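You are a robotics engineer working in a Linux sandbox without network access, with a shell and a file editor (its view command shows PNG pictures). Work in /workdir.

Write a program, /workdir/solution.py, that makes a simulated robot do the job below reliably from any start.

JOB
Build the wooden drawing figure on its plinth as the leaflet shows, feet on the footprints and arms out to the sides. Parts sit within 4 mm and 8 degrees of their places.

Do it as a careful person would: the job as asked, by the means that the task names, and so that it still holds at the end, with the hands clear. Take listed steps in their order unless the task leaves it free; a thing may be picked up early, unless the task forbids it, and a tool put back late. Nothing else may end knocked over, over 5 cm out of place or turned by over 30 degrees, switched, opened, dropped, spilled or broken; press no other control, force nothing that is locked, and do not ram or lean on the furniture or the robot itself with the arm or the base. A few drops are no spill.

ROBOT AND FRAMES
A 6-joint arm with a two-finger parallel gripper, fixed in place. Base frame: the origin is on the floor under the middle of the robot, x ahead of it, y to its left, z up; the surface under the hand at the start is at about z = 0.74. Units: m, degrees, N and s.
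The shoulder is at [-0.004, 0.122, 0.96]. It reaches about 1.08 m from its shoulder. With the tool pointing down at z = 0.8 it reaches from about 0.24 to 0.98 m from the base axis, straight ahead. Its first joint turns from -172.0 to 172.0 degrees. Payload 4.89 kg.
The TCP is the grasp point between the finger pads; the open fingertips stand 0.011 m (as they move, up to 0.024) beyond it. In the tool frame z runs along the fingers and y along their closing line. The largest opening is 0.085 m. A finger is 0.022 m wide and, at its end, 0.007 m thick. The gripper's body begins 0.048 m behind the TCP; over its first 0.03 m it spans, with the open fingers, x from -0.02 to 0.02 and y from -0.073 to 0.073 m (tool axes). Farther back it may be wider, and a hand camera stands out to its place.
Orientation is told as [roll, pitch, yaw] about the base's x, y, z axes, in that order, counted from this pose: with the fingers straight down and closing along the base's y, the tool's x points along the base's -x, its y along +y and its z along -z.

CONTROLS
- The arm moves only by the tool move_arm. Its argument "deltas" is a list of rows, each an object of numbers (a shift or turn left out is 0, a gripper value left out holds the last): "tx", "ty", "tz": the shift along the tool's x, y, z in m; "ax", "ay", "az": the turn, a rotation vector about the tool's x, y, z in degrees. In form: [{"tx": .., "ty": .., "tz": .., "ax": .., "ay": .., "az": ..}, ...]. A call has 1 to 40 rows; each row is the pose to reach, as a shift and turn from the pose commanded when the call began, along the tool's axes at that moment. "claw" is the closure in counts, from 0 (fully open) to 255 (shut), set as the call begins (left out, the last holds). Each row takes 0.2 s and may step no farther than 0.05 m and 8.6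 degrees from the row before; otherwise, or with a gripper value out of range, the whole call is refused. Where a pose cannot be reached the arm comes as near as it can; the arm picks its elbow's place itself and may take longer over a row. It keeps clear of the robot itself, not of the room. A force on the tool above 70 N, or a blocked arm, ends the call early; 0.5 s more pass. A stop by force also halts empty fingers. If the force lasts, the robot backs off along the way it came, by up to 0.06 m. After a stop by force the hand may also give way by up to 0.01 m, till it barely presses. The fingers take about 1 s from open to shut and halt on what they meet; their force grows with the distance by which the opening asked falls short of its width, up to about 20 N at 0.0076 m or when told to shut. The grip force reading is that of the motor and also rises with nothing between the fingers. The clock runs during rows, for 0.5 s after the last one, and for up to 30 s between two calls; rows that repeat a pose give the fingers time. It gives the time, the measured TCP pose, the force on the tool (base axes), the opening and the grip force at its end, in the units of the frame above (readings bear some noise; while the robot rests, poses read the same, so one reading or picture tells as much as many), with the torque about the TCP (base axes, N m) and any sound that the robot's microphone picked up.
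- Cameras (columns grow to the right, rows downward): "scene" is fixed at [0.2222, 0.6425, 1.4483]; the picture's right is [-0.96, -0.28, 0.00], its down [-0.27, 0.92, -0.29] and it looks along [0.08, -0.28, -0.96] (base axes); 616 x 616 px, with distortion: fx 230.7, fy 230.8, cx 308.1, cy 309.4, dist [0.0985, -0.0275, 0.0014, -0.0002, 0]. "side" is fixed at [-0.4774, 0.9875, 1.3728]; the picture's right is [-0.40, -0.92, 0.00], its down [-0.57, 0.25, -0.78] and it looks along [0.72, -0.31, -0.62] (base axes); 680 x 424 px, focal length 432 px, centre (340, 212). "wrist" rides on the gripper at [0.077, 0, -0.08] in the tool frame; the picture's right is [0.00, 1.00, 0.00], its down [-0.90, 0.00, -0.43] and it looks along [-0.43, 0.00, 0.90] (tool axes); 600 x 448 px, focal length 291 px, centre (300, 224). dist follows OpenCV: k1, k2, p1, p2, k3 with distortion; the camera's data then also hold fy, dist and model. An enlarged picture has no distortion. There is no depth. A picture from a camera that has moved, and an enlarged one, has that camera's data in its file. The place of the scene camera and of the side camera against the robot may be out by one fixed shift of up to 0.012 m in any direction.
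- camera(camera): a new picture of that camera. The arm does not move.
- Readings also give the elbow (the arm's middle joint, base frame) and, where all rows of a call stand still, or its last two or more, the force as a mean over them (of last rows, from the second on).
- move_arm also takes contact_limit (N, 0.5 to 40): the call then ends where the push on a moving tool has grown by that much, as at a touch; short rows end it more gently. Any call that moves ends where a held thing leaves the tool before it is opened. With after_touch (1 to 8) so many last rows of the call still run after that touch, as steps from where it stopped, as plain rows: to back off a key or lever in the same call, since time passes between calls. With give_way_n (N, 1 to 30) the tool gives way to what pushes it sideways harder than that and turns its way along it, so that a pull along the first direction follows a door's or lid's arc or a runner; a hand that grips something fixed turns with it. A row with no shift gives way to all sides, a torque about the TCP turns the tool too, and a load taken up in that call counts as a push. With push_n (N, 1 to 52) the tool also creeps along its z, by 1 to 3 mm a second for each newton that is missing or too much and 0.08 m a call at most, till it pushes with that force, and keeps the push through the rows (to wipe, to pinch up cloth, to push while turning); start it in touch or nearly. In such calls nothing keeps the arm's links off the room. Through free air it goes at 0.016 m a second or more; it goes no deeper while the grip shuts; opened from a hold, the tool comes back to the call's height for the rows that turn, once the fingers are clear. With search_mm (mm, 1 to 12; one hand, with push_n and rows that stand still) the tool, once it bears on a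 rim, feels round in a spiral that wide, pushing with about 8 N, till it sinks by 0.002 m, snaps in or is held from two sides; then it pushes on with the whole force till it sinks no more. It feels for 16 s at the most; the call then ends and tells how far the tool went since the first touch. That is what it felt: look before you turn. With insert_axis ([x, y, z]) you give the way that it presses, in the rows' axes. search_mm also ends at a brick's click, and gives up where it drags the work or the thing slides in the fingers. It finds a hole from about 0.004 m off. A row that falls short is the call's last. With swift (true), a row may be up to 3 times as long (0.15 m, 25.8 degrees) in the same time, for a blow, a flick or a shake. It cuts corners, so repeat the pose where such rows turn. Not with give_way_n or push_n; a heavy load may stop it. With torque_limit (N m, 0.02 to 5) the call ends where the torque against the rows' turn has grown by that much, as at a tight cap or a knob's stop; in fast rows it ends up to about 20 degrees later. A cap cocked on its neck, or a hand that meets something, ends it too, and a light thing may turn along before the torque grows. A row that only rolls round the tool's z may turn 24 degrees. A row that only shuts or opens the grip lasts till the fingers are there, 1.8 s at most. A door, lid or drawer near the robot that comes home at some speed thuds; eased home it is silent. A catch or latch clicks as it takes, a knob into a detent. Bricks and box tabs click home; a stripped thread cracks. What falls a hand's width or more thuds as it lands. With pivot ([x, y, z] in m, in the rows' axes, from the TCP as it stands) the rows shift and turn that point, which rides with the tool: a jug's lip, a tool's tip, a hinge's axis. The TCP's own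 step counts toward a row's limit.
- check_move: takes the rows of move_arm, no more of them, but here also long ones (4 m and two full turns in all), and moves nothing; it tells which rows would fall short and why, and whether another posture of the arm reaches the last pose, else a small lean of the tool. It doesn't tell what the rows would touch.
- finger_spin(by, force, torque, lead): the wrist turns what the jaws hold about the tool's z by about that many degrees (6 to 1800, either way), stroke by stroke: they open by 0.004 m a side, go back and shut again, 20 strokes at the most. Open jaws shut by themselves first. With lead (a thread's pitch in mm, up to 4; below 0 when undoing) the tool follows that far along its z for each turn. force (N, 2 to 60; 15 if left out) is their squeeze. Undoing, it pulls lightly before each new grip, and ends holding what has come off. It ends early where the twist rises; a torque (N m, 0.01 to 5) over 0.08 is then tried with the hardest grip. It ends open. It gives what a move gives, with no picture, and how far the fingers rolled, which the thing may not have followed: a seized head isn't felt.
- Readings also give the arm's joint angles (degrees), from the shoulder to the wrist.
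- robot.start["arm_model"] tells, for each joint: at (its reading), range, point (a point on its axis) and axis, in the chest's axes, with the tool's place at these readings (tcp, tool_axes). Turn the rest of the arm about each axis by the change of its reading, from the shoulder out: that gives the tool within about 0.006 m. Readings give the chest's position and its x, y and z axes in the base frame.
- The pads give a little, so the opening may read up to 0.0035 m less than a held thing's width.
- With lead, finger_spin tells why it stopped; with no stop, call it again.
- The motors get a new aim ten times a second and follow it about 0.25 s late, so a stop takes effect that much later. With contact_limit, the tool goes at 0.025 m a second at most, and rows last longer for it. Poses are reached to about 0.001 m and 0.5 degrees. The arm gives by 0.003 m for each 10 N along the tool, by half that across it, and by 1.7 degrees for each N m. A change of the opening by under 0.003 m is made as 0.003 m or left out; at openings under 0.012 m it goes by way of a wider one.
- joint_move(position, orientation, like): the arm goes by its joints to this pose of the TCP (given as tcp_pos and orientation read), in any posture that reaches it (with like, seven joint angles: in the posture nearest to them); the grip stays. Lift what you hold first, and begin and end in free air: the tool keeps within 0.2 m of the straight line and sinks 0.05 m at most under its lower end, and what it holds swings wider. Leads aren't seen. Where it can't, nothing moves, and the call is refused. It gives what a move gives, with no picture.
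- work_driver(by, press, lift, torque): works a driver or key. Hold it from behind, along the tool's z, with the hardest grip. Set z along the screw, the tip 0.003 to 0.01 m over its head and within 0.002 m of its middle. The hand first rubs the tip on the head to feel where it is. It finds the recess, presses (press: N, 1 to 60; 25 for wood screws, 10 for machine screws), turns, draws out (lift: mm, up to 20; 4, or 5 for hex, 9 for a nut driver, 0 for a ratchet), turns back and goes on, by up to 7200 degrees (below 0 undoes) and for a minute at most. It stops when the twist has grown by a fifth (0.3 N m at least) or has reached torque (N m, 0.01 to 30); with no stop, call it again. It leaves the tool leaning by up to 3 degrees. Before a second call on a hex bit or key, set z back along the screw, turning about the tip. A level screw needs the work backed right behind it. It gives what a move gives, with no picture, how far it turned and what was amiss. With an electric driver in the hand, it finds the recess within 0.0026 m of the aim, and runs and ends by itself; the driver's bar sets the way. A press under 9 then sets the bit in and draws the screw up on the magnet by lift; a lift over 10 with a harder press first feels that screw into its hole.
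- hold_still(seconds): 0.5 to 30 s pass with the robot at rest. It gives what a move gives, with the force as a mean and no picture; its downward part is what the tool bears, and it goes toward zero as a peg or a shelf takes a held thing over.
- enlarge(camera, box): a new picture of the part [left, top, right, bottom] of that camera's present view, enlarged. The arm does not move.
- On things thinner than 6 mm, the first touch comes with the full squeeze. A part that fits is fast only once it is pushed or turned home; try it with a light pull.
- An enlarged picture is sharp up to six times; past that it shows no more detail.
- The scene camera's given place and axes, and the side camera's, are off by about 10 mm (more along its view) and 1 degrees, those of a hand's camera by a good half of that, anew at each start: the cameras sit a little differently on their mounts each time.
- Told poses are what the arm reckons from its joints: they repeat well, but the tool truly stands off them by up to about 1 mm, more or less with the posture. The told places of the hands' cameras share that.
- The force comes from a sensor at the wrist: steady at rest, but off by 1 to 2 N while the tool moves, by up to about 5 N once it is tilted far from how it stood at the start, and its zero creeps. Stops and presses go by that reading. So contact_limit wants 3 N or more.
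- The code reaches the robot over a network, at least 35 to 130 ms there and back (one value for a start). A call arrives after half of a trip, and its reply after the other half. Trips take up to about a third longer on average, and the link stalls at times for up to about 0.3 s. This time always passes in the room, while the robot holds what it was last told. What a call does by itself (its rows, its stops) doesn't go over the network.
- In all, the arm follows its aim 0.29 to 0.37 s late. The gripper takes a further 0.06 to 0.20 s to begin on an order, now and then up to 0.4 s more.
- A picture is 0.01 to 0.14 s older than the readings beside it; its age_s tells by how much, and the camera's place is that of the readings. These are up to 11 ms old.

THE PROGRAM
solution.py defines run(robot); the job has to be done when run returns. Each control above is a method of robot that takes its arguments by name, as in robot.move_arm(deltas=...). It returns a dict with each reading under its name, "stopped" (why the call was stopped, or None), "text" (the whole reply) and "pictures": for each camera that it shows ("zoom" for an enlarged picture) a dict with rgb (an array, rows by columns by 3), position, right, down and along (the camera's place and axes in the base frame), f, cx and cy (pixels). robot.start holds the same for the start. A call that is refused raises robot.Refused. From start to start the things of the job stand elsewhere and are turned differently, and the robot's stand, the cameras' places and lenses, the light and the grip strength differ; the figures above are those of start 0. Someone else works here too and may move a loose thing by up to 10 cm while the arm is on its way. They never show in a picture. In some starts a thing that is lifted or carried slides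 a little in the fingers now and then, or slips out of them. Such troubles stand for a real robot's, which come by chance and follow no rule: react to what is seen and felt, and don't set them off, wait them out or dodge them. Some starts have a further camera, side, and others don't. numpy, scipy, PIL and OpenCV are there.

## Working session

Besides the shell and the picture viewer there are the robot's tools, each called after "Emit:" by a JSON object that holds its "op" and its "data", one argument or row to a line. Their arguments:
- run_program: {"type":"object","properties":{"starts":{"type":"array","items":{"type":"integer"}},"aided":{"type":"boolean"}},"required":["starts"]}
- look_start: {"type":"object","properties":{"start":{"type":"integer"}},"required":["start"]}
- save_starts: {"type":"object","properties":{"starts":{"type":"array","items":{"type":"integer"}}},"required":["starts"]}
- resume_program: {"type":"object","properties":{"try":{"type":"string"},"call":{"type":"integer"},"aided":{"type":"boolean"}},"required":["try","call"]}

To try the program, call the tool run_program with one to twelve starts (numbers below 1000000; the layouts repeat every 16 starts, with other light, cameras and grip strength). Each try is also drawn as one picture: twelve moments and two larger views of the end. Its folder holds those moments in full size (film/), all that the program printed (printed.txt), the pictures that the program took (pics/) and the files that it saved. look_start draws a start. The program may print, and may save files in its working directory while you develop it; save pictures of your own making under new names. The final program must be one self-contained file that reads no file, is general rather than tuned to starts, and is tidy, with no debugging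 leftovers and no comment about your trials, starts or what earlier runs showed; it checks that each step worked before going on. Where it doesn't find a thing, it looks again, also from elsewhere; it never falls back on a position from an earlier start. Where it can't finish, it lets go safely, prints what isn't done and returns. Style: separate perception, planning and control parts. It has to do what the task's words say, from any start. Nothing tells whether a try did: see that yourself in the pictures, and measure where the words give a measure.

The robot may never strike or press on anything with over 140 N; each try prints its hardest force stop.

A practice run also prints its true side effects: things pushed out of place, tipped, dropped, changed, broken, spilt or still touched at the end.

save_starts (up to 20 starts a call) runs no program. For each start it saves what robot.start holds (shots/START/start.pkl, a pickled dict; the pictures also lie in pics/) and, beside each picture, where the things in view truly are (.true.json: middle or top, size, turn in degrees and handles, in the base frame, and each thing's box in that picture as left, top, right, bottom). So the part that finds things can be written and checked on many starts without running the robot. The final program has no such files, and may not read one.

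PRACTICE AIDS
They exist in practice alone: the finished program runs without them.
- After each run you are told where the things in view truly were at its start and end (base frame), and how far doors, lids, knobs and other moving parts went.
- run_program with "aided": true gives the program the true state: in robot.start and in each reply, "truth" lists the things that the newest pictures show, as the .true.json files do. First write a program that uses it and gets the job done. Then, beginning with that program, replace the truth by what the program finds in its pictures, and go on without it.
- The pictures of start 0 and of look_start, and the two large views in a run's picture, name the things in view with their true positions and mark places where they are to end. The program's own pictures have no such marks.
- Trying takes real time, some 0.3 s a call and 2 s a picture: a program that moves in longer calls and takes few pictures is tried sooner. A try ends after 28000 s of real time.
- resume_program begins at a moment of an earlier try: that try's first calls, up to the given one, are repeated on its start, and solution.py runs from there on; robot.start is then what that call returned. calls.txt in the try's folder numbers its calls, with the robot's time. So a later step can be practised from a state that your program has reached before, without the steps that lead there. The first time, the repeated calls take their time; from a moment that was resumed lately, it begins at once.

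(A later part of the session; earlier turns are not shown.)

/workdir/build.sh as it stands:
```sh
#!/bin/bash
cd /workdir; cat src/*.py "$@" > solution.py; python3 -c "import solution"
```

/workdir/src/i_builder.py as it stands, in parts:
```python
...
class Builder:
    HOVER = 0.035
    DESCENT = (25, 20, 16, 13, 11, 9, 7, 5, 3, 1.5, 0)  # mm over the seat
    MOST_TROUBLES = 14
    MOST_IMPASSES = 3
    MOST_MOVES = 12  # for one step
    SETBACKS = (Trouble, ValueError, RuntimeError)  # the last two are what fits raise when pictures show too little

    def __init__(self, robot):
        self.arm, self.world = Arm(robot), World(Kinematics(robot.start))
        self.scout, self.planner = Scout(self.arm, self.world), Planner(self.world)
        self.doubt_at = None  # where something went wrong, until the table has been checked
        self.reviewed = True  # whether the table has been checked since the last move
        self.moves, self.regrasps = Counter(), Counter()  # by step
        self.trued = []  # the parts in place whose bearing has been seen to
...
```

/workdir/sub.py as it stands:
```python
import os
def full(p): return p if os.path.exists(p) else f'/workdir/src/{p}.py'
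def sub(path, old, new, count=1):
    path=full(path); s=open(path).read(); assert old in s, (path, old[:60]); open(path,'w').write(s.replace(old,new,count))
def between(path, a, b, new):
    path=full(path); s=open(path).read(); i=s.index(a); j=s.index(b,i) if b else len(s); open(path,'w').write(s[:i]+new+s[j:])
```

```bash
cd /workdir; cat src/a_geometry.py src/b_shapes.py; sed -n 168,230p src/e_kinematics.py
```

```text
"""Builds the wooden drawing figure on its plinth, in the order of the leaflet."""
import copy
import functools
import itertools
from collections import Counter
from dataclasses import dataclass, field, replace

import cv2
import numpy as np
from scipy import ndimage
from scipy.optimize import linear_sum_assignment
from scipy.spatial import ConvexHull, cKDTree
from scipy.spatial.transform import Rotation

# ======================================================================================
# Geometry. Lengths are metres, poses are 4 x 4 matrices.
# ======================================================================================

MM = 0.001
DEG = np.pi / 180
X, Y, Z = np.eye(3)
TOOL_DOWN = np.diag([-1.0, 1.0, -1.0])


def unit(v):
    return np.asarray(v, float) / (np.linalg.norm(v) + 1e-12)


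def turn(rotvec):
    return cv2.Rodrigues(np.asarray(rotvec, float))[0]


def turn_vector(rotation):
    return Rotation.from_matrix(rotation).as_rotvec()


def pose_of(position=(0, 0, 0), rotation=np.eye(3)):
    pose = np.eye(4)
    pose[:3, :3], pose[:3, 3] = rotation, position
    return pose


def inverse(pose):
    return pose_of(-pose[:3, :3].T @ pose[:3, 3], pose[:3, :3].T)


def apply(pose, points):
    return np.asarray(points) @ pose[:3, :3].T + pose[:3, 3]


def shifted(pose, offset):
    return pose_of(pose[:3, 3] + offset, pose[:3, :3])


def yaw_of(pose):
    return np.arctan2(pose[1, 0], pose[0, 0])


def wrap(angle):
    return (angle + np.pi) % (2 * np.pi) - np.pi


def heading(angle):
    return np.array([np.cos(angle), np.sin(angle), 0.0])


def angle_between(a, b):
    return np.arccos(np.clip(unit(a) @ unit(b), -1, 1))


def swing(a, b):
    """The smallest rotation that takes direction a to direction b."""
    axis = np.cross(a, b)
    if np.linalg.norm(axis) < 1e-9:
        axis = np.cross(a, X if abs(a[0]) < 0.9 else Y)
    return turn(unit(axis) * angle_between(a, b))


def gap(a, b):
    """Distance and angle between two poses."""
    return np.linalg.norm(a[:3, 3] - b[:3, 3]), np.linalg.norm(turn_vector(a[:3, :3].T @ b[:3, :3]))


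def inset(points, area):
    """How far level points lie inside the convex hull of the area's points."""
    walls = ConvexHull(area).equations
    return -np.max(points @ walls[:, :2].T + walls[:, 2], -1)


class Trouble(Exception):
    """A step that did not work."""


class NoWay(Trouble):
    """A move that could not be made, with nothing touched."""


# ======================================================================================
# The kit. Each shape is a union of convex pieces, given in mm. Its origin is the middle
# of its underside at the socket, z is up, and +y points to the figure's back.
# ======================================================================================

def loft(sections, x=0.0, y=0.0, sides=40):
    """Points of stacked ellipses (z, half width[, half depth])."""
    a = np.arange(sides) * 2 * np.pi / sides
    return np.concatenate([np.c_[x + s[1] * np.cos(a), y + s[-1] * np.sin(a), np.full(sides, s[0])]
                           for s in sections])


def ball(centre, radius, bottom, top, x=0.0):
    a = np.linspace(*np.arcsin(np.clip((np.array([bottom, top]) - centre) / radius, -1, 1)), 8)
    return loft(list(zip(centre + radius * np.sin(a), radius * np.cos(a))), x)


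def peg(z, x=0.0, y=0.0):
    return loft([(z, 2.95), (z + 8.9, 2.95), (z + 10.1, 1.8)], x, y, 20)


def slab(width, length, corner, heights, x=0.0, y=0.0):
    a = np.linspace(0, np.pi / 2, 6)
    return np.array([(x + sx * (width / 2 - corner + corner * np.cos(t)),
                      y + sy * (length / 2 - corner + corner * np.sin(t)), z)
                     for sx in (-1, 1) for sy in (-1, 1) for t in a for z in heights])


class Piece:
    """A convex solid, with the look that it has against its surroundings."""

    def __init__(self, points, look="wood"):
        hull = ConvexHull(np.asarray(points, float) * MM)
        self.points = hull.points[hull.vertices]
        self.faces = hull.points[hull.simplices]
        self.planes = np.unique(hull.equations.round(5), axis=0)
        self.look = look

    def depth(self, points):
        """How far points lie inside; negative outside."""
        return -(points @ self.planes[:, :3].T + self.planes[:, 3]).max(1)

    def hides(self, eye, points, margin):
        """Whether the piece, grown by the margin, stands between the eye and each point."""
        near = self.planes[:, :3] @ eye + self.planes[:, 3] - margin
        far = points @ self.planes[:, :3].T + self.planes[:, 3] - margin
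        share = near / (near - far + 1e-12)
        enter = np.where(near > 0, np.where(far < 0, share, 2.0), 0.0).max(1)
        leave = np.where((near <= 0) & (far > 0), share, 1.0).min(1)
        return enter < leave


class Shape:
    def __init__(self, name, pieces, symmetry=1, pegs=()):
        self.name = name
        self.pieces = [piece if isinstance(piece, Piece) else Piece(piece) for piece in pieces]
        self.points = np.concatenate([piece.points for piece in self.pieces])
        self.symmetry = symmetry  # equal looks per turn about z; 0 for a round part
        self.pegs = np.array(pegs, float).reshape(-1, 3) * MM

    @functools.lru_cache(maxsize=None)
    def skin(self, spacing):
        """Points all over the surface."""
        faces = np.concatenate([piece.faces for piece in self.pieces])
        count = int(np.linalg.norm(faces - np.roll(faces, 1, 1), axis=2).max() / spacing) + 2
        shares = np.array([(i, j, count - i - j) for i in range(count + 1) for j in range(count + 1 - i)]) / count
        points = (shares @ faces).reshape(-1, 3)
        cells = np.round(points / spacing).astype(np.int64) @ (1, 1 << 12, 1 << 24)
        return points[np.unique(cells, return_index=True)[1]]

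    def middle(self):
        """The centre of mass."""
        samples = np.random.default_rng(0).uniform(self.points.min(0), self.points.max(0), (20000, 3))
        inside = samples[np.any([piece.depth(samples) > 0 for piece in self.pieces], 0)]
        return inside.mean(0) * ((1, 1, 1) if self.symmetry == 1 else Z)

    @property
    def squat(self):
        return self.middle[2] < 20 * MM

    def rests(self):
        """The poses in which the shape can rest on a level floor at the origin, the upright one first."""
        faces = ConvexHull(self.points).equations
        downs, heights = faces[:, :3], -faces[:, 3] - faces[:, :3] @ self.middle
        chosen = [-Z]
        for index in np.argsort(heights):
            down = downs[index]
            lowest = heights[index] <= np.max((self.points - self.middle) @ down_cone(down, 14 * DEG).T, 0).min() + 2e-5
            known = any(angle_between(pose[:3, :3] @ down, other) < 25 * DEG
                        for pose in alike(self, np.eye(4)) for other in chosen)
            if lowest and not known:
                chosen.append(down)
        return [stood(self, swing(down, -Z), (0, 0, 0)) for down in chosen]


def down_cone(down, angle):
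    return np.array([swing(Z, down) @ unit(Z + angle * heading(k * 45 * DEG)) for k in range(8)])


def stood(shape, rotation, spot):
    """The pose with this rotation that has the shape's middle over the spot and its lowest point level with it."""
    return pose_of(spot - np.r_[rotation[:2] @ shape.middle, np.min(shape.points @ rotation[2])], rotation)


def alike(shape, pose):
    """The poses in which a shape looks the same."""
    count = shape.symmetry or 24
    return [pose @ pose_of(rotation=turn(Z * 2 * np.pi * k / count)) for k in range(count)]


FOOT = Shape("foot", [
    [(side * (w - bevel), y + end * bevel, z)
     for w, y, end in ((6.3, 11.0, -1), (8.5, 5.5, 0), (10.45, -20.3, 0), (6.5, -31.1, 1))
     for side in (-1, 1) for z, bevel in ((0, 0.35), (0.35, 0), (13.25, 0), (13.6, 0.35))],
    ball(18.0, 7.45, 13.4, 23.2), peg(23.2)], pegs=[(0, 0, 23.2)])
SHIN = Shape("shin", [
    loft([(0, 6.55), (36.1, 9.15), (50.1, 7.85)]), ball(54.3, 8.4, 50, 60.2), peg(60.2)],
    symmetry=0, pegs=[(0, 0, 60.0)])
THIGH = Shape("thigh", [
    loft([(0, 8.15), (20.7, 10.35), (42.2, 12.0), (56.0, 10.15)]), ball(60.6, 10.4, 55.9, 68.0), peg(68.0)],
    symmetry=0, pegs=[(0, 0, 67.9)])
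PELVIS = Shape("pelvis", [
    loft([(0, 26.15, 15.6), (12.5, 27.0, 16.3), (23.5, 24.1, 14.55), (30.9, 16.95, 10.15)]),
    ball(35.7, 11.4, 30.8, 43.8), peg(43.8)], symmetry=2, pegs=[(0, 0, 43.2)])
CHEST = Shape("chest", [
    loft([(0, 14.9, 10.1), (13.6, 18.55, 12.75), (31.0, 23.5, 16.0), (46.4, 24.45, 16.6), (55.9, 19.9, 13.4)]),
    ball(62.5, 7.35, 55.8, 67.6), peg(67.6), slab(87.4, 15.7, 4.8, (30.8, 37.3)), peg(37.3, -36), peg(37.3, 36)],
    symmetry=2, pegs=[(0, 0, 66.7), (-36, 0, 37.2), (36, 0, 37.2)])
HEAD = Shape("head", [
    loft([(0, 5.6), (4.2, 9.3), (12, 12.65), (21.8, 14.65), (31.6, 13.3), (38.8, 9.0), (40, 3.0)])], symmetry=0)
UPPER_ARM = Shape("upper arm", [
    loft([(0, 6.6), (2, 8.2), (4.5, 9.2), (7.5, 9.88), (10, 9.8), (12.5, 9.2), (15, 7.65), (17, 5.15), (18.35, 1.4)]),
    loft([(6, 5.9), (18.6, 8.15), (32.6, 7.85), (45, 6.3)])[:, ::-1] + (0, 0, 8.85),
    loft([(0, 5.8), (2, 6.95), (4.8, 8.05), (7.8, 8.48), (10.8, 8.1), (13.6, 7.0), (15.55, 5.9)], 51), peg(15.6, 51)],
    pegs=[(51, 0, 15.6)])
FOREARM = Shape("forearm", [
    loft([(0, 6.75), (13.1, 7.9), (46.2, 5.3)]),
    loft([(46.1, 4.7, 2.5), (52.7, 7.75, 4.4), (60.5, 7.95, 4.45), (68.5, 5.05, 2.8), (70.3, 2.1, 1.3)])], symmetry=2)
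PLINTH = Shape("plinth", [
    Piece(loft([(0, 60.0), (0.5, 61.3), (1.8, 61.8), (17.5, 61.8), (19.3, 61.1), (20, 59.3)], sides=72), "dark"),
    Piece(slab(22.2, 47.3, 7.3, (20.5, 20.7), -15, -3.4), "light"),
    Piece(slab(22.2, 47.3, 7.3, (20.5, 20.7), 15, -3.4), "light"),
    peg(20.7, -15, 8.15), peg(20.7, 15, 8.15)], pegs=[(-15, 8.15, 20), (15, 8.15, 20)])


@dataclass(eq=False)
class Thing:
    shape: Shape
    pose: np.ndarray

    @property
    def points(self):
        return apply(self.pose, self.shape.points)

    @property
    def middle(self):
        return apply(self.pose, self.shape.middle)

    @property
    def upright(self):
        return self.pose[2, 2] > np.cos(12 * DEG)

    def turn_from(self, pose):
        """The angle by which the thing is turned from a pose, not counting turns that leave it looking the same."""
        if not self.shape.symmetry:
            return angle_between(self.pose[:3, 2], pose[:3, 2])
        return min(gap(self.pose, other)[1] for other in alike(self.shape, pose))


@dataclass(eq=False)
class Step:
    """A place in the figure: a part that goes down onto pegs (step, number of its peg)."""
    name: str
    shape: Shape
    pegs: list = field(default_factory=list)
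    yaw: float = 0.0
    thing: Thing = None

    @property
    def parents(self):
        return [parent for parent, _ in self.pegs]

    def drawn(self, plinth):
        """The part's pose as the leaflet draws it."""
        if not self.pegs:
            return plinth
        seats = [apply(parent.drawn(plinth), parent.shape.pegs[number]) for parent, number in self.pegs]
        return pose_of(np.mean(seats, 0), turn(Z * (yaw_of(plinth) + self.yaw)))

    @property
    def socket(self):
        """Where the part's origin belongs, on the pegs as they stand now."""
        return np.mean([apply(parent.thing.pose, parent.shape.pegs[number]) for parent, number in self.pegs], 0)

    @property
    def peg_axis(self):
        return np.mean([parent.thing.pose[:3, 2] for parent in self.parents], 0)

    @property
    def overshoot(self):
        """How far past its seat the part is taken: an upper arm that is let go early hangs askew on its peg."""
        return 1.2 * MM if self.shape is UPPER_ARM else 0.0

    @property
    def play(self):
        """About how far the part may lean on its peg (radians): the arms' weight tips the parts from the chest up."""
        return {PLINTH: 0.001, FOOT: 0.003, SHIN: 0.008, THIGH: 0.01, PELVIS: 0.01, HEAD: 0.02}.get(self.shape, 0.07)

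    def bearing(self, plinth):
        """The way that the part should point. An upper arm shares out any turn of the chest against the plinth."""
        return yaw_of(plinth) + self.yaw + (self.parents[0].yaw_error(plinth) / 2 if self.shape is UPPER_ARM else 0)

    def yaw_error(self, plinth):
        count = self.shape.symmetry
        return count and wrap((yaw_of(self.thing.pose) - self.bearing(plinth)) * count) / count

    def straight(self, plinth):
        """Whether the part stands on its peg as it should and points the right way. An upper arm hangs a little."""
        most_lean, most_turn = {UPPER_ARM: (7.7, 2.5), CHEST: (4.5, 4)}.get(self.shape, (4.5, 6.5))
        return (angle_between(self.thing.pose[:3, 2], self.peg_axis) < most_lean * DEG
                and abs(self.yaw_error(plinth)) < most_turn * DEG)

    def seat(self, plinth):
        """The part's pose on the pegs as they stand now."""
        if len(self.pegs) == 1:
            return self.seat_at(self.bearing(plinth))
        first, second = (apply(parent.thing.pose, parent.shape.pegs[number]) for parent, number in self.pegs)
        return self.seat_at(np.arctan2(*(second - first)[1::-1]))

    def seat_at(self, yaw):
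        return pose_of(self.socket, swing(Z, self.peg_axis) @ turn(Z * yaw))


def leaflet_steps():
    sides = ("right", "left")
    plinth = Step("plinth", PLINTH)
    feet = [Step(f"{side} foot", FOOT, [(plinth, k)]) for k, side in enumerate(sides)]
    shins = [Step(f"{side} shin", SHIN, [(foot, 0)]) for foot, side in zip(feet, sides)]
    thighs = [Step(f"{side} thigh", THIGH, [(shin, 0)]) for shin, side in zip(shins, sides)]
    pelvis = Step("pelvis", PELVIS, [(thigh, 0) for thigh in thighs])
    chest = Step("chest", CHEST, [(pelvis, 0)])
    head = Step("head", HEAD, [(chest, 0)])
    arms = [Step(f"{side} upper arm", UPPER_ARM, [(chest, k + 1)], np.pi * (1 - k)) for k, side in enumerate(sides)]
    forearms = [Step(f"{side} forearm", FOREARM, [(arm, 0)]) for arm, side in zip(arms, sides)]
    return [plinth, *feet, *shins, *thighs, pelvis, chest, head, *arms, *forearms]


# The hand, as boxes in the tool frame: (half width, inner y, outer y, back z, front z), mirrored in y.

CAMERA_ON_TOOL = pose_of((0.077, 0, -0.08), Rotation.from_matrix(
    np.array([[0, 1, 0], [-0.9033, 0, -0.429], [-0.429, 0, 0.9033]]).T).as_matrix())
WIDEST = 0.085


def fingertips(opening):
    """How far the fingertips stand beyond the TCP."""
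    return 0.023 - 0.012 * (max(opening - 0.015, 0) / 0.07) ** 2


def finger_boxes(opening):
    side, tip = opening / 2, fingertips(opening)
    return np.array([(0.011, side, side + 0.007, tip - 0.038, tip),
                     (0.0135, side + 0.005, side + 0.014, tip - 0.045, tip - 0.014),
                     (0.016, side + 0.003, side + 0.024, -0.048, tip - 0.034),
                     (0.02, side + 0.003, min(side + 0.045, 0.068), -0.048, tip - 0.048),
                     (0.02, -0.001, min(side + 0.055, 0.073), -0.08, -0.048),
                     (0.02, -0.001, min(side + 0.04, 0.07), -0.1, -0.08),
                     (0.032, -0.001, 0.04, -0.11, -0.078)])


@functools.lru_cache(maxsize=None)
def hand_shape(opening):
    return Shape("hand", [[(x, side * y, z) for x in (-half, half) for y in (inner, outer) for z in (back, front)]
                          for half, inner, outer, back, front in finger_boxes(opening) / MM for side in (-1, 1)])


def hand_bottom(tool, opening):
    return np.min(hand_shape(round(opening, 3)).points @ tool[2, :3]) + tool[2, 3]


    def detours(self, start, goal):
        """Stops between two tool poses: none, then ever higher ones, then such that swerve on the way up or down."""
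        def raised(pose, height, aside=0):
            rise = max(min(start[2, 3], goal[2, 3]) + height - pose[2, 3], 0)
            return self.kinematics.nearest_reached(shifted(pose, Z * rise + aside))

        yield []
        for height in (0.03, 0.06, 0.1, 0.15, 0.2, 0.26, 0.32, 0.4):
            first, last = raised(start, height), raised(goal, height)
            if first is None or last is None:
                continue
            yield [first, last]
            middle = self.kinematics.forward((self.kinematics.solve(first) + self.kinematics.solve(last)) / 2)[0]
            for pull in (0.12, 0.24):
                drawn_in = shifted(middle, unit((self.kinematics.base - middle[:3, 3]) * (1, 1, 0)) * pull)
                if self.kinematics.reaches(drawn_in):
                    yield [first, drawn_in, last]
        for aside in (0.08 * heading(angle * DEG) for angle in range(0, 360, 45)):
            yield [raised(start, 0.1, aside), raised(start, 0.38, aside), raised(goal, 0.38)]
            yield [raised(start, 0.38), raised(goal, 0.38, aside), raised(goal, 0.1, aside)]

    def low_detours(self, start, goal):
        """Stops with which the hand turns and goes much of its way low over the table, and is high only briefly."""
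        low, high = sorted((start, goal), key=lambda pose: pose[2, 3])
        along = (high - low)[:3, 3] * (1, 1, 0)
        for lift, share, aside, over in itertools.product((0.04, 0.09), (0, 0.4), (0, 0.07, -0.07), (0, 0.04)):
            place = low[:3, 3] + share * along + aside * unit(np.cross(Z, along)) + Z * lift
            top = max(high[2, 3] + over, place[2])
            stops = [shifted(low, Z * lift), pose_of(place, high[:3, :3]), pose_of((*place[:2], top), high[:3, :3]),
                     shifted(high, Z * (top - high[2, 3]))]
            yield [self.kinematics.nearest_reached(stop) for stop in stops[::1 if low is start else -1]]


def box_clearance(local, boxes):
    """The least distance from points in the tool frame to the hand's boxes."""
    local = np.c_[np.abs(local[:, :2]), local[:, 2]]
    x, y, z = local[(local[:, 0] < 0.06) & (local[:, 1] < 0.115)].T[:, :, None]
    half, inner, outer, back, front = boxes.T
    return np.max([x - half, inner - y, y - outer, back - z, z - front], 0).min(initial=1.0)
```

```bash
cd /workdir && cat src/f_grasps.py src/f_plan.py
```

```text
# ======================================================================================
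# Planning, part 2: grasps, and moves from one pose of a part to another
# ======================================================================================

@dataclass
class Grip:
    """Where pads can pinch a part (mm): round a point, along an axis or, without one, any way across z."""
    point: tuple
    width: float
    axis: np.ndarray = None
    depth: float = 4.0  # how far the fingertips should pass the point
    exact: bool = False  # whether it holds the part truly enough to set it on a peg


GRIPS = {
    FOOT: [Grip((0, -10, 11), 42.1, Y, 8, True), Grip((0, -20, 11), 20.9, X, 8), Grip((0, 0, 18), 14.9),
           Grip((0, -20, 6.8), 13.6, Z, 6), Grip((0, -10, 13), 42.1, Y)],
    SHIN: [Grip((0, 0, 36), 18.3, None, 7, True), Grip((0, 0, 35.1), 70.3, Z, 5), Grip((0, 0, 54.3), 16.8),
           Grip((0, 0, 10), 14.6)],
    THIGH: [Grip((0, 0, 42), 24.0, None, 9, True), Grip((0, 0, 39), 78.1, Z, 5), Grip((0, 0, 60.6), 20.8),
            Grip((0, 0, 12), 18.9)],
    PELVIS: [Grip((0, 0, 12.5), 32.6, Y, 8, True), Grip((0, 0, 12.5), 54.0, X, 8), Grip((0, 0, 36.5), 22.8),
             Grip((0, 0, 27), 53.9, Z, 5)],
    CHEST: [Grip((0, 0, 46.2), 33.2, Y, 18, True), Grip((0, 0, 24), 44.0, X), Grip((0, 0, 62.5), 14.7),
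            Grip((0, 0, 38.8), 77.7, Z, 5), Grip((-37, 0, 34), 15.7, Y), Grip((37, 0, 34), 15.7, Y)],
    HEAD: [Grip((0, 0, 22), 29.3, None, 8, True), Grip((0, 0, 20), 40.0, Z, 5)],
    UPPER_ARM: [Grip((25, 0, 8.8), 16.1, Y, 6.3, True), Grip((24.8, 0, 8.3), 69.2, X, 5.5),
                Grip((25, 0, 8.8), 16.1, Z, 5), Grip((0, 0, 8.8), 19.5, Y, 5), Grip((51, 0, 7.8), 16.8, Y, 5)],
    FOREARM: [Grip((0, 0, 56.5), 9.0, Y, 8, True), Grip((0, 0, 13), 15.8, None, 7, True),
              Grip((0, 0, 24), 15.2, None, 5), Grip((0, 0, 35.1), 70.3, Z, 4), Grip((0, 0, 57), 15.9, X, 2.5)],
}
SHALLOW_PADS = ((5, 0), (4.5, 4), (4.5, -4), (3.2, 6), (3.2, -6), (3.2, 8), (3.2, -8))  # depth and sideways shift, mm
LEANS = np.outer([0, 10, 20, 30, 38, 45, 52, 58, 64, 70], (1, -1)).ravel()[1:] * DEG
LEAN_COST = 1 / (40 * DEG)
STAND_OFF = 0.05
LIFT = 0.03
FLOOR_GAP = 2.2 * MM  # under the fingertips


@dataclass(eq=False)
class Grasp:
    tool: np.ndarray  # in the part's frame
    width: float  # 0 for a push with shut fingers
    cost: float
    cramped: bool = False  # whether it is for a part that is hemmed in

    @property
    def opening(self):
        return self.width and min(self.width + (0.006 if self.cramped else 0.013), WIDEST)

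    @property
    def margin(self):
        return 1.2 * MM if self.cramped else Space.TIGHT

    def bottom(self, tool):
        """The height of the hand's lowest point, shut on the part or opened."""
        return min(hand_bottom(tool, opening) for opening in (self.width, self.opening))


@dataclass
class Move:
    thing: Thing
    grasp: Grasp
    goal: np.ndarray
    cost: float
    step: Step = None  # the step that the move does; without one it sets the part down on the table


def backed_off(tool, distance=STAND_OFF):
    return tool @ pose_of((0, 0, -distance))


def closing_lines(grip, down):
    """The grip's closing lines that lie about level, in the part's frame."""
    if grip.axis is not None:
        return [grip.axis, -grip.axis] if abs(grip.axis @ down) < 0.65 else []
    if abs(down[2]) > 0.95:
        return [heading(angle) for angle in np.arange(0, 360, 15) * DEG]
    return [unit(np.cross(Z, down)), unit(np.cross(down, Z))]


def fits_hand(shape, grasp):
    """Whether the pads meet the part at the grip, and nothing else of the hand meets it."""
    local = apply(inverse(grasp.tool), shape.skin(1.5 * MM))
    between = (np.abs(local[:, 0]) < 0.012) & (local[:, 2] < fingertips(grasp.width) + MM)
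    return (np.abs(local[between, 1]).max() < grasp.width / 2 + 1.0 * MM
            and box_clearance(local, finger_boxes(grasp.width)[1:]) > 2 * MM)


def grasps_of(thing, exact):
    """For each way to come at a thing, the grasps that differ in where the pads meet it and how wide they open."""
    down = -thing.pose[2, :3]
    for rank, grip in enumerate(GRIPS[thing.shape]):
        width = grip.width * MM
        pads = [(grip.depth, 0)] + [(min(grip.depth, depth), aside) for depth, aside in SHALLOW_PADS]
        leans = LEANS[:7] if exact else LEANS[:13] if thing.upright else LEANS
        for y, lean in itertools.product(closing_lines(grip, down) if grip.exact or not exact else (), leans):
            z = turn(y * lean) @ unit(down - (down @ y) * y)
            frame = pose_of(np.array(grip.point) * MM, np.c_[np.cross(y, z), y, z])
            cost = abs(lean) / (20 * DEG) + 1.3 * min(rank, 2)
            yield [Grasp(frame @ pose_of((aside * MM, 0, depth * MM - fingertips(width))), width,
                         cost + 0.1 * abs(aside) + 0.5 * (depth < grip.depth) + 1.5 * cramped, cramped)
                   for cramped in (False, True) for depth, aside in pads]


def pushes_of(thing, way, floor):
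    """Places for the shut fingers behind a thing, to push it along a level way."""
    side, points = np.cross(Z, way), apply(thing.pose, thing.shape.skin(4 * MM)) - thing.middle
    behind = thing.middle + way * (np.min(points[np.abs(points @ side) < 0.016] @ way) - 0.017)
    leans = [(0, 0), *itertools.product((15, 30, 42, 54), range(0, 360, 30))]
    for (lean, bearing), roll, aside in itertools.product(leans, range(0, 360, 45), (0, 4, -4)):
        rotation = turn(heading(bearing * DEG) * lean * DEG) @ turn(Z * roll * DEG) @ TOOL_DOWN
        tool = pose_of(behind + aside * MM * side - fingertips(0) * rotation[:, 2], rotation)
        tool = shifted(tool, Z * (floor + FLOOR_GAP - hand_bottom(tool, 0)))
        yield Grasp(inverse(thing.pose) @ tool, 0.0, lean / 20 + 0.2 * abs(aside), True)


def working_cost(space, tool, grasp):
    """How awkward it is to come to this tool pose along the fingers and to leave it upward; inf if impossible."""
    poses = (tool, backed_off(tool), shifted(tool, Z * LIFT), backed_off(tool, STAND_OFF / 2))
    if not all(space.kinematics.reaches(pose) for pose in poses):
        return np.inf
    cost = angle_between(tool[:3, 2], -Z) * LEAN_COST
    for pose in poses:
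        least = space.clearance(pose, grasp.opening)
        if least < grasp.margin:
            return np.inf
        cost += 0.4 * max(1 - least / 0.012, 0)
    joints = space.kinematics.solve(poses[1])
    return cost + 2 * max(1 - joints[2] / (35 * DEG), 0) + 2 * max(abs(joints[5]) / (150 * DEG) - 1, 0)


def picks_of(space, thing, exact, bias=lambda grasp: 0.0):
    """The grasps that the arm can take the thing with, and their costs, the cheapest first."""
    picks, floor = [], space.floor_under(thing)
    for grasps in grasps_of(thing, exact):
        if not space.kinematics.reaches(thing.pose @ grasps[0].tool):
            continue
        options = [(grasp.cost + bias(grasp), grasp) for grasp in grasps
                   if hand_bottom(thing.pose @ grasp.tool, grasp.width) > floor + FLOOR_GAP]
        for cost, grasp in sorted(options, key=lambda option: option[0]):
            cost += working_cost(space, thing.pose @ grasp.tool, grasp) if cost < np.inf else 0
            if cost < np.inf and fits_hand(thing.shape, grasp):
                picks.append((cost, grasp))
                break
    return sorted(picks, key=lambda pick: pick[0])[:120]


def fall_height(table, goal, grasp):
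    """How far over its goal a part has to be let go for the fingertips to stay off the table."""
    return max(table + FLOOR_GAP - grasp.bottom(goal @ grasp.tool), 0)


def landing_cost(thing, rotation, grasp):
    """How risky it is to let a part go on the table with this rotation: only a squat one may fall a little."""
    goal = Thing(thing.shape, stood(thing.shape, rotation, (0, 0, 0)))
    if (goal.pose @ grasp.tool)[2, 2] > -0.3:
        return np.inf
    fall = fall_height(0, goal.pose, grasp)
    return fall / (2.5 * MM) * (1 + fall / (10 * MM)) if fall <= (10 * MM if goal.middle[2] < 0.02 else 0) else np.inf


def settled(thing, table):
    """A part as it comes to rest on the table when it is left to itself: in the nearest way that it can."""
    shape, up = thing.shape, thing.pose[2, :3]
    nearest = max((pose[2, :3] for rest in shape.rests for pose in alike(shape, rest)), key=lambda other: other @ up)
    return Thing(shape, stood(shape, thing.pose[:3, :3] @ swing(nearest, up), np.array((*thing.middle[:2], table))))


def best_move(space, thing, picks, goals, extra=lambda tool: 0.0):
    """The cheapest way to take the thing to one of the goals in one grasp, or None."""
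    options = [(cost + extra(tool), angle_between(tool[:3, 2], -Z) * LEAN_COST, grasp, goal)
               for cost, grasp in picks for goal in goals for tool in [goal @ grasp.tool]]
    best = Move(thing, None, None, np.inf)
    for cost, least, grasp, goal in sorted(options, key=lambda option: option[0] + option[1])[:1000]:
        if cost + least >= best.cost - 0.02:
            break
        goal = shifted(goal, Z * fall_height(space.table, goal, grasp))
        cost += working_cost(space, goal @ grasp.tool, grasp)
        if cost < best.cost:
            best = Move(thing, grasp, goal, cost)
    return best if best.grasp else None


def share_in_sight(tool, points, screens):
    """The share of the points that the wrist camera sees past things that ride with the tool."""
    local = apply(inverse(tool), points)
    ahead = apply(inverse(CAMERA_ON_TOOL), local)
    seen = np.all(np.abs(ahead[:, :2]) < ahead[:, 2:] * (0.95, 0.7), 1)
    for screen in screens:
        eye, targets = (apply(inverse(screen.pose), some) for some in (CAMERA_ON_TOOL[:3, 3], local))
        for piece in screen.shape.pieces:
            seen &= ~piece.hides(eye, targets, MM)
    return seen.mean()


def viewpoints(space, hover, points, opening, load=None):
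    """Tool poses round a hovering one from which the camera sees the points from two sides."""
    screens, chosen = [Thing(hand_shape(round(opening, 3)), np.eye(4))] + [load] * bool(load), []
    points = points[::len(points) // 60 + 1]
    for side in (1, -1):
        poses = [hover @ pose_of((x, side * y, z)) for z in (0, -0.02, -0.045, -0.075) for x, y in
                 ((-0.045, 0.04), (-0.02, 0.045), (0, 0.045), (-0.06, 0.015), (-0.07, 0.05), (0, 0.065), (0, 0.025),
                  (0.02, 0.03), (0, 0))]
        poses.sort(key=lambda pose: -min(share_in_sight(pose, points, screens), 0.8))
        chosen += itertools.islice((pose for pose in poses if space.clearance(pose, opening, load) > 0.01
                                    and all(gap(pose, other)[0] > 0.03 for other in chosen)), 1)
    return chosen if len(chosen) > 1 else chosen + [hover]


def looking_at(point, distance, bearing, lean=0.0):
    """The tool pose whose camera looks at a point, along a bearing, with the fingers leaning that way."""
    rotation = turn(Z * bearing) @ turn(Y * -lean) @ TOOL_DOWN
    camera = pose_of(rotation=rotation) @ CAMERA_ON_TOOL
    return pose_of(np.asarray(point) - distance * camera[:3, 2] - camera[:3, 3], rotation)


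def outward_bearing(kinematics, point):
    """The bearing of the camera's view of a point when the wrist is not rolled."""
    return np.arctan2(*(point - kinematics.base)[1::-1]) - 12 * DEG


def calibration_poses(kinematics, point):
    """Near views of a low point with the wrist rolled and leaning in different ways, the fingers above all parts."""
    outward = outward_bearing(kinematics, point)
    sights = ((0.24, 130, 0), (0.24, 40, 0), (0.35, 0, 25), (0.24, -40, 0), (0.24, -130, 0))
    return [looking_at(point, distance, outward + turned * DEG, lean * DEG) for distance, turned, lean in sights]


def ring_round(kinematics, point, height, count):
    """Tool poses at a height over the point that look at it from all sides."""
    poses, outward = [], outward_bearing(kinematics, point)
    for turned, lean in zip(np.linspace(-150, 150, count) * DEG, itertools.cycle((3 * DEG, 13 * DEG))):
        pose = looking_at(point, (height + 0.08) / np.cos(25 * DEG + lean), outward + turned, lean)
        poses.append(kinematics.nearest_reached(pose_of((*pose[:2, 3], point[2] + height), pose[:3, :3])))
    return [pose for pose in poses if pose is not None]


# ======================================================================================
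# Planning, part 3: what is known of the table, and which move comes next
# ======================================================================================

class World:
    def __init__(self, kinematics):
        self.kinematics = kinematics
        self.table = 0.74  # as the task tells it, until it is measured
        self.steps, self.loose, self.leaflet = leaflet_steps(), [], []
        self.fixed, self.spots = np.zeros((2, 0, 3))
        self.top = None  # the corners of the table's top, as far as it has been seen

    @property
    def plinth(self):
        return self.steps[0].thing.pose

    @property
    def figure(self):
        return [step.thing for step in self.steps if step.thing]

    @property
    def open_steps(self):
        return [step for step in self.steps if not step.thing]

    @property
    def missing(self):
        """The shapes of the parts that are still needed and whose places aren't known."""
        wanted = Counter(step.shape for step in self.open_steps) - Counter(thing.shape for thing in self.loose)
        return list(wanted.elements())

    @property
    def faults(self):
        """What is still wrong with the figure, in words."""
        return [f"{step.name} (turned)" if step.thing else step.name for step in self.steps
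                if not step.thing or abs(step.yaw_error(self.plinth)) > 8 * DEG]

    def things(self, *but):
        return [thing for thing in self.figure + self.loose if thing not in but]

    def space(self, *but):
        return Space(self.kinematics, self.table, self.top, self.fixed, self.things(*but))

    def wary_space(self, *but, turn_of=None):
        """The space with a wide berth round the figure and the board; with turn_of, as it will be at that step."""
        earlier = self.steps[:self.steps.index(turn_of)] if turn_of else []
        figure = self.figure + [Thing(step.shape, step.drawn(self.plinth)) for step in earlier if not step.thing]
        loose = [thing for thing in self.loose if all(step.shape is not thing.shape for step in earlier)]
        skin = np.concatenate([apply(thing.pose, thing.shape.skin(8 * MM)) for thing in figure if thing not in but])
        berth = [skin[skin[:, 2] > self.table + 0.09] + 0.014 * way for way in (X, -X, Y, -Y, Z)]
        board = self.fixed[self.fixed[:, 2] < self.table + BOARD_HEIGHT + MM]
        for thing in but:
            board = board[np.linalg.norm((board - thing.middle)[:, :2], axis=1) > 0.04]
        return Space(self.kinematics, self.table, self.top, np.concatenate([self.fixed, board + Z * 0.01, *berth]),
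                     [thing for thing in figure + loose if thing not in but])

    def take_out(self, step):
        """Counts the step, and all that rests on it, as not done."""
        for other in [step, *self.borne_by(step)]:
            other.thing = None

    def borne_by(self, step):
        """The parts in place that rest on this step's part, directly or not, in the order of the leaflet."""
        borne = []
        for other in self.steps:
            if other.thing and any(parent is step or parent in borne for parent in other.parents):
                borne.append(other)
        return borne

    def linked(self, step):
        """The parts in place that lean together with this step's part."""
        chest = next(other for other in self.steps if other.shape is CHEST)
        upper = [chest, *self.borne_by(chest)]
        return upper if step in upper else [step]


class Planner:
    def __init__(self, world):
        self.world = world
        self.within_reach = {}  # parts that the growing figure won't wall in, with the poses that this holds for
        self.failed = []  # tool poses at which a grasp went wrong
        self.daring = False  # whether grasps may do without the wide berth round the figure

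    def next_move(self, step):
        """The move that does the step, or else one that prepares it, or None."""
        things = [thing for thing in self.world.loose if thing.shape is step.shape]
        plans = (self.fitting, self.staging, self.clearing, self.pushing)
        for self.daring, plan in itertools.product((False, True), plans):
            moves = [move for move in (plan(thing, step) for thing in things) if move]
            if moves:
                return min(moves, key=lambda move: move.cost)
        return None

    def early_move(self, step):
        """A move that brings out a part before the figure walls it in, or None."""
        self.daring = False
        for thing in self.world.loose:
            if thing.shape is not step.shape and gap(self.within_reach.get(thing, np.eye(4)), thing.pose)[0] > 0.005:
                if not self.stays_in_reach(thing) and (move := self.staging(thing)):
                    return move
                self.within_reach[thing] = thing.pose
        return None

    def stays_in_reach(self, thing):
        last_turn = [step for step in self.world.steps if step.shape is thing.shape][-1]
        picks = picks_of(self.world.wary_space(thing, turn_of=last_turn), thing, thing.upright)
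        return bool(picks) and picks[0][0] < (2.5 if thing.upright else 4.0)

    def again(self, move, like):
        """The move planned anew for its part's present pose, with the tool as near as may be to the given pose."""
        move = (self.fitting if move.step else self.staging)(move.thing, move.step, like)
        if move is None:
            raise Trouble("the part can't be taken as planned")
        return move

    def space_round(self, thing, *but):
        on_figure = thing.middle[2] > self.world.table + 0.09
        return self.world.space(*but) if on_figure or self.daring else self.world.wary_space(*but)

    def failure_cost(self, tool):
        gaps = (gap(tool, other) for other in self.failed)
        return 1.5 * sum(distance < 0.015 and angle < 20 * DEG for distance, angle in gaps)

    def picks(self, thing, exact, like=None, extra=lambda grasp: 0.0):
        def bias(grasp):
            tool = thing.pose @ grasp.tool
            return extra(grasp) + self.failure_cost(tool) + (0 if like is None else gap(like, tool)[1])

        return picks_of(self.space_round(thing, thing), thing, exact, bias)

    def fitting(self, thing, step, like=None):
        """The best way to take an upright part straight to its seat, the camera on the seat's side of the figure."""
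        if not thing.upright:
            return None
        plinth = self.world.plinth
        side = np.clip(apply(inverse(plinth), step.drawn(plinth)[:3, 3])[0] / 0.01, -1, 1)

        def blindness(tool):
            facing = tool[:3, 0] @ plinth[:3, 0]
            return 0.4 * (1 - (facing * side if abs(side) > 0.5 else abs(facing)))

        move = best_move(self.world.space(thing), thing, self.picks(thing, True, like),
                         alike(thing.shape, step.seat(plinth)), blindness)
        return move and replace(move, step=step)

    def staging(self, thing, _=None, like=None, grasp=None):
        """The best way to set a part down in the open, as upright as can be, and to be taken on from there."""
        first, as_held = None, [TOOL_DOWN @ grasp.tool[:3, :3].T] if grasp else []
        for rotation in [*ways_up(thing), *as_held]:
            for move in itertools.islice(self.placings(thing, rotation, like, grasp), 8):
                first = first or move
                if self.leads_on(move):
                    return move
            if first and first.goal[2, 2] > 0.9:
                break
        return first

    def placings(self, thing, rotation, like=None, grasp=None):
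        """Moves that set a part down with this rotation at various spots and yaws; with a grasp, it is held so."""
        cost = functools.partial(landing_cost, thing, rotation)
        picks = [(0.0, grasp)] if grasp else self.picks(thing, False, like, cost)
        if not picks or picks[0][0] == np.inf:
            return
        space, spots = self.world.wary_space(thing), list(enumerate(self.open_spots(thing)))
        for some in (spots[:2], spots[2:4], spots[4:]):
            moves = []
            for (rank, spot), yaws in itertools.product(some, np.arange(0, 360, 18).reshape(4, 5) * DEG):
                goals = [stood(thing.shape, turn(Z * yaw) @ rotation, spot) for yaw in yaws]
                move = best_move(space, thing, picks, goals)
                moves += [replace(move, cost=move.cost + 0.3 * rank)] if move else []
            yield from sorted(moves, key=lambda move: move.cost)

    def leads_on(self, move):
        """Whether there is a way for a move onto the table, and a next move from there."""
        shape, grasp = move.thing.shape, move.grasp
        start, end = (shifted(pose @ grasp.tool, Z * LIFT) for pose in (move.thing.pose, move.goal))
        try:
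            self.world.space(move.thing).route(start, end, grasp.width, Thing(shape, inverse(grasp.tool)))
        except NoWay:
            return False
        moved, world = settled(Thing(shape, move.goal), self.world.table), copy.copy(self.world)
        world.loose = [thing for thing in world.loose if thing is not move.thing] + [moved]
        then, step = Planner(world), next(iter(world.open_steps), world.steps[0])
        if not moved.upright:
            return any(next(then.placings(moved, way), None) for way in ways_up(moved) if way[2, 2] > 0.9)
        return then.fitting(moved, step) is not None if step.shape is shape else then.stays_in_reach(moved)

    def clearing(self, thing, _=None):
        """A move that takes a neighbour out of the way of a part that can't be grasped."""
        near = [other for other in self.world.loose if other is not thing and gap(other.pose, thing.pose)[0] < 0.16]
        for other in sorted(near, key=lambda other: gap(other.pose, thing.pose)[0]):
            if picks_of(self.space_round(thing, thing, other), thing, False) and (move := self.staging(other)):
                return move
        return None

    def pushing(self, thing, _=None):
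        """A push that brings a part that can't be grasped to a place where it can."""
        space, cleared = self.space_round(thing), self.space_round(thing, thing)
        moves = [Move(thing, grasp, goal, cost + grasp.cost + self.failure_cost(thing.pose @ grasp.tool))
                 for cost, goal in self.push_goals(thing, cleared)
                 for grasp in pushes_of(thing, unit((goal - thing.pose)[:3, 3]), space.floor_under(thing))]
        for move in sorted(moves, key=lambda move: move.cost):
            start, end = thing.pose @ move.grasp.tool, move.goal @ move.grasp.tool
            if (working_cost(space, start, move.grasp) < np.inf and working_cost(cleared, end, move.grasp) < np.inf
                    and all(cleared.clearance(pose, 0) > move.grasp.margin for pose in np.linspace(start, end, 20))):
                return move
        return None

    def push_goals(self, thing, space):
        """Poses that a part can be pushed to in a straight line and taken from, with their costs."""
        low = cKDTree(space.points[space.points[:, 2] < space.table + 0.04, :2])
        for angle, length in itertools.product(np.arange(0, 360, 20) * DEG, (0.06, 0.1)):
            moved = Thing(thing.shape, shifted(thing.pose, heading(angle) * length))
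            track = low.query(np.linspace(thing.middle, moved.middle, 12)[:, :2])[0]
            if track.min() > min(track[0], 0.02) - 2 * MM and low.query(moved.points[:, :2])[0].min() > 0.008:
                astray = np.linalg.norm((self.world.spots - moved.middle)[:, :2], axis=1).min()
                for cost, _ in picks_of(space, settled(moved, space.table), False)[:1]:
                    yield 0.3 * cost + astray / 0.05, moved.pose

    def open_spots(self, thing):
        """A few places with room round them, far from the table's edge and within easy reach, the best first."""
        world = self.world
        taken = np.concatenate([world.fixed, *(other.points for other in world.things(thing))])
        room = cKDTree(taken[:, :2]).query(world.spots[:, :2])[0]
        radius, from_figure, way = (np.linalg.norm(world.spots[:, :2] - point[:2], axis=1)
                                    for point in (world.kinematics.base, world.plinth[:3, 3], thing.middle))
        merit = (np.minimum(room, 0.1) + 0.5 * np.minimum(inset(world.spots[:, :2], world.top), 0.25)
                 - 0.1 * from_figure - 0.05 * way - 0.5 * np.maximum(np.abs(radius - 0.65) - 0.15, 0))
        merit[(room < 0.055) | (from_figure < 0.17) | (way < 0.04)] = -np.inf
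        chosen = []
        for index in np.argsort(-merit)[:np.isfinite(merit).sum()]:
            if len(chosen) < 7 and all(np.linalg.norm(world.spots[index] - spot) > 0.07 for spot in chosen):
                chosen.append(world.spots[index])
        return chosen


def ways_up(thing):
    """The rotations to set a part down in, the most wanted first. A squat part rights itself from a lean."""
    down = -thing.pose[2, :3]
    if thing.shape.squat and not thing.upright:
        yield turn(unit(np.cross(down, -Z)) * 20 * DEG)
    yield np.eye(3)
    if down[2] > 0.5:
        yield from (rest[:3, :3] for rest in thing.shape.rests if abs(rest[2, 2]) < 0.3)
    if not thing.upright:
        yield thing.pose[:3, :3]
```

```bash
cd /workdir && python3 - <<'E'
from sub import *
sub('i_builder','SETBACKS = (Trouble, ValueError, RuntimeError)  # the last two are what fits raise when pictures show too little',
 'SETBACKS = (Trouble, ValueError, RuntimeError, cv2.error)  # fits raise the others when pictures show too little')
E
awk 'length>120{print FILENAME": "FNR}' src/*.py; ./build.sh dev.py; df -h /workdir | tail -1
```

```text
/dev/vda        252G   12G   70G  15% /
```

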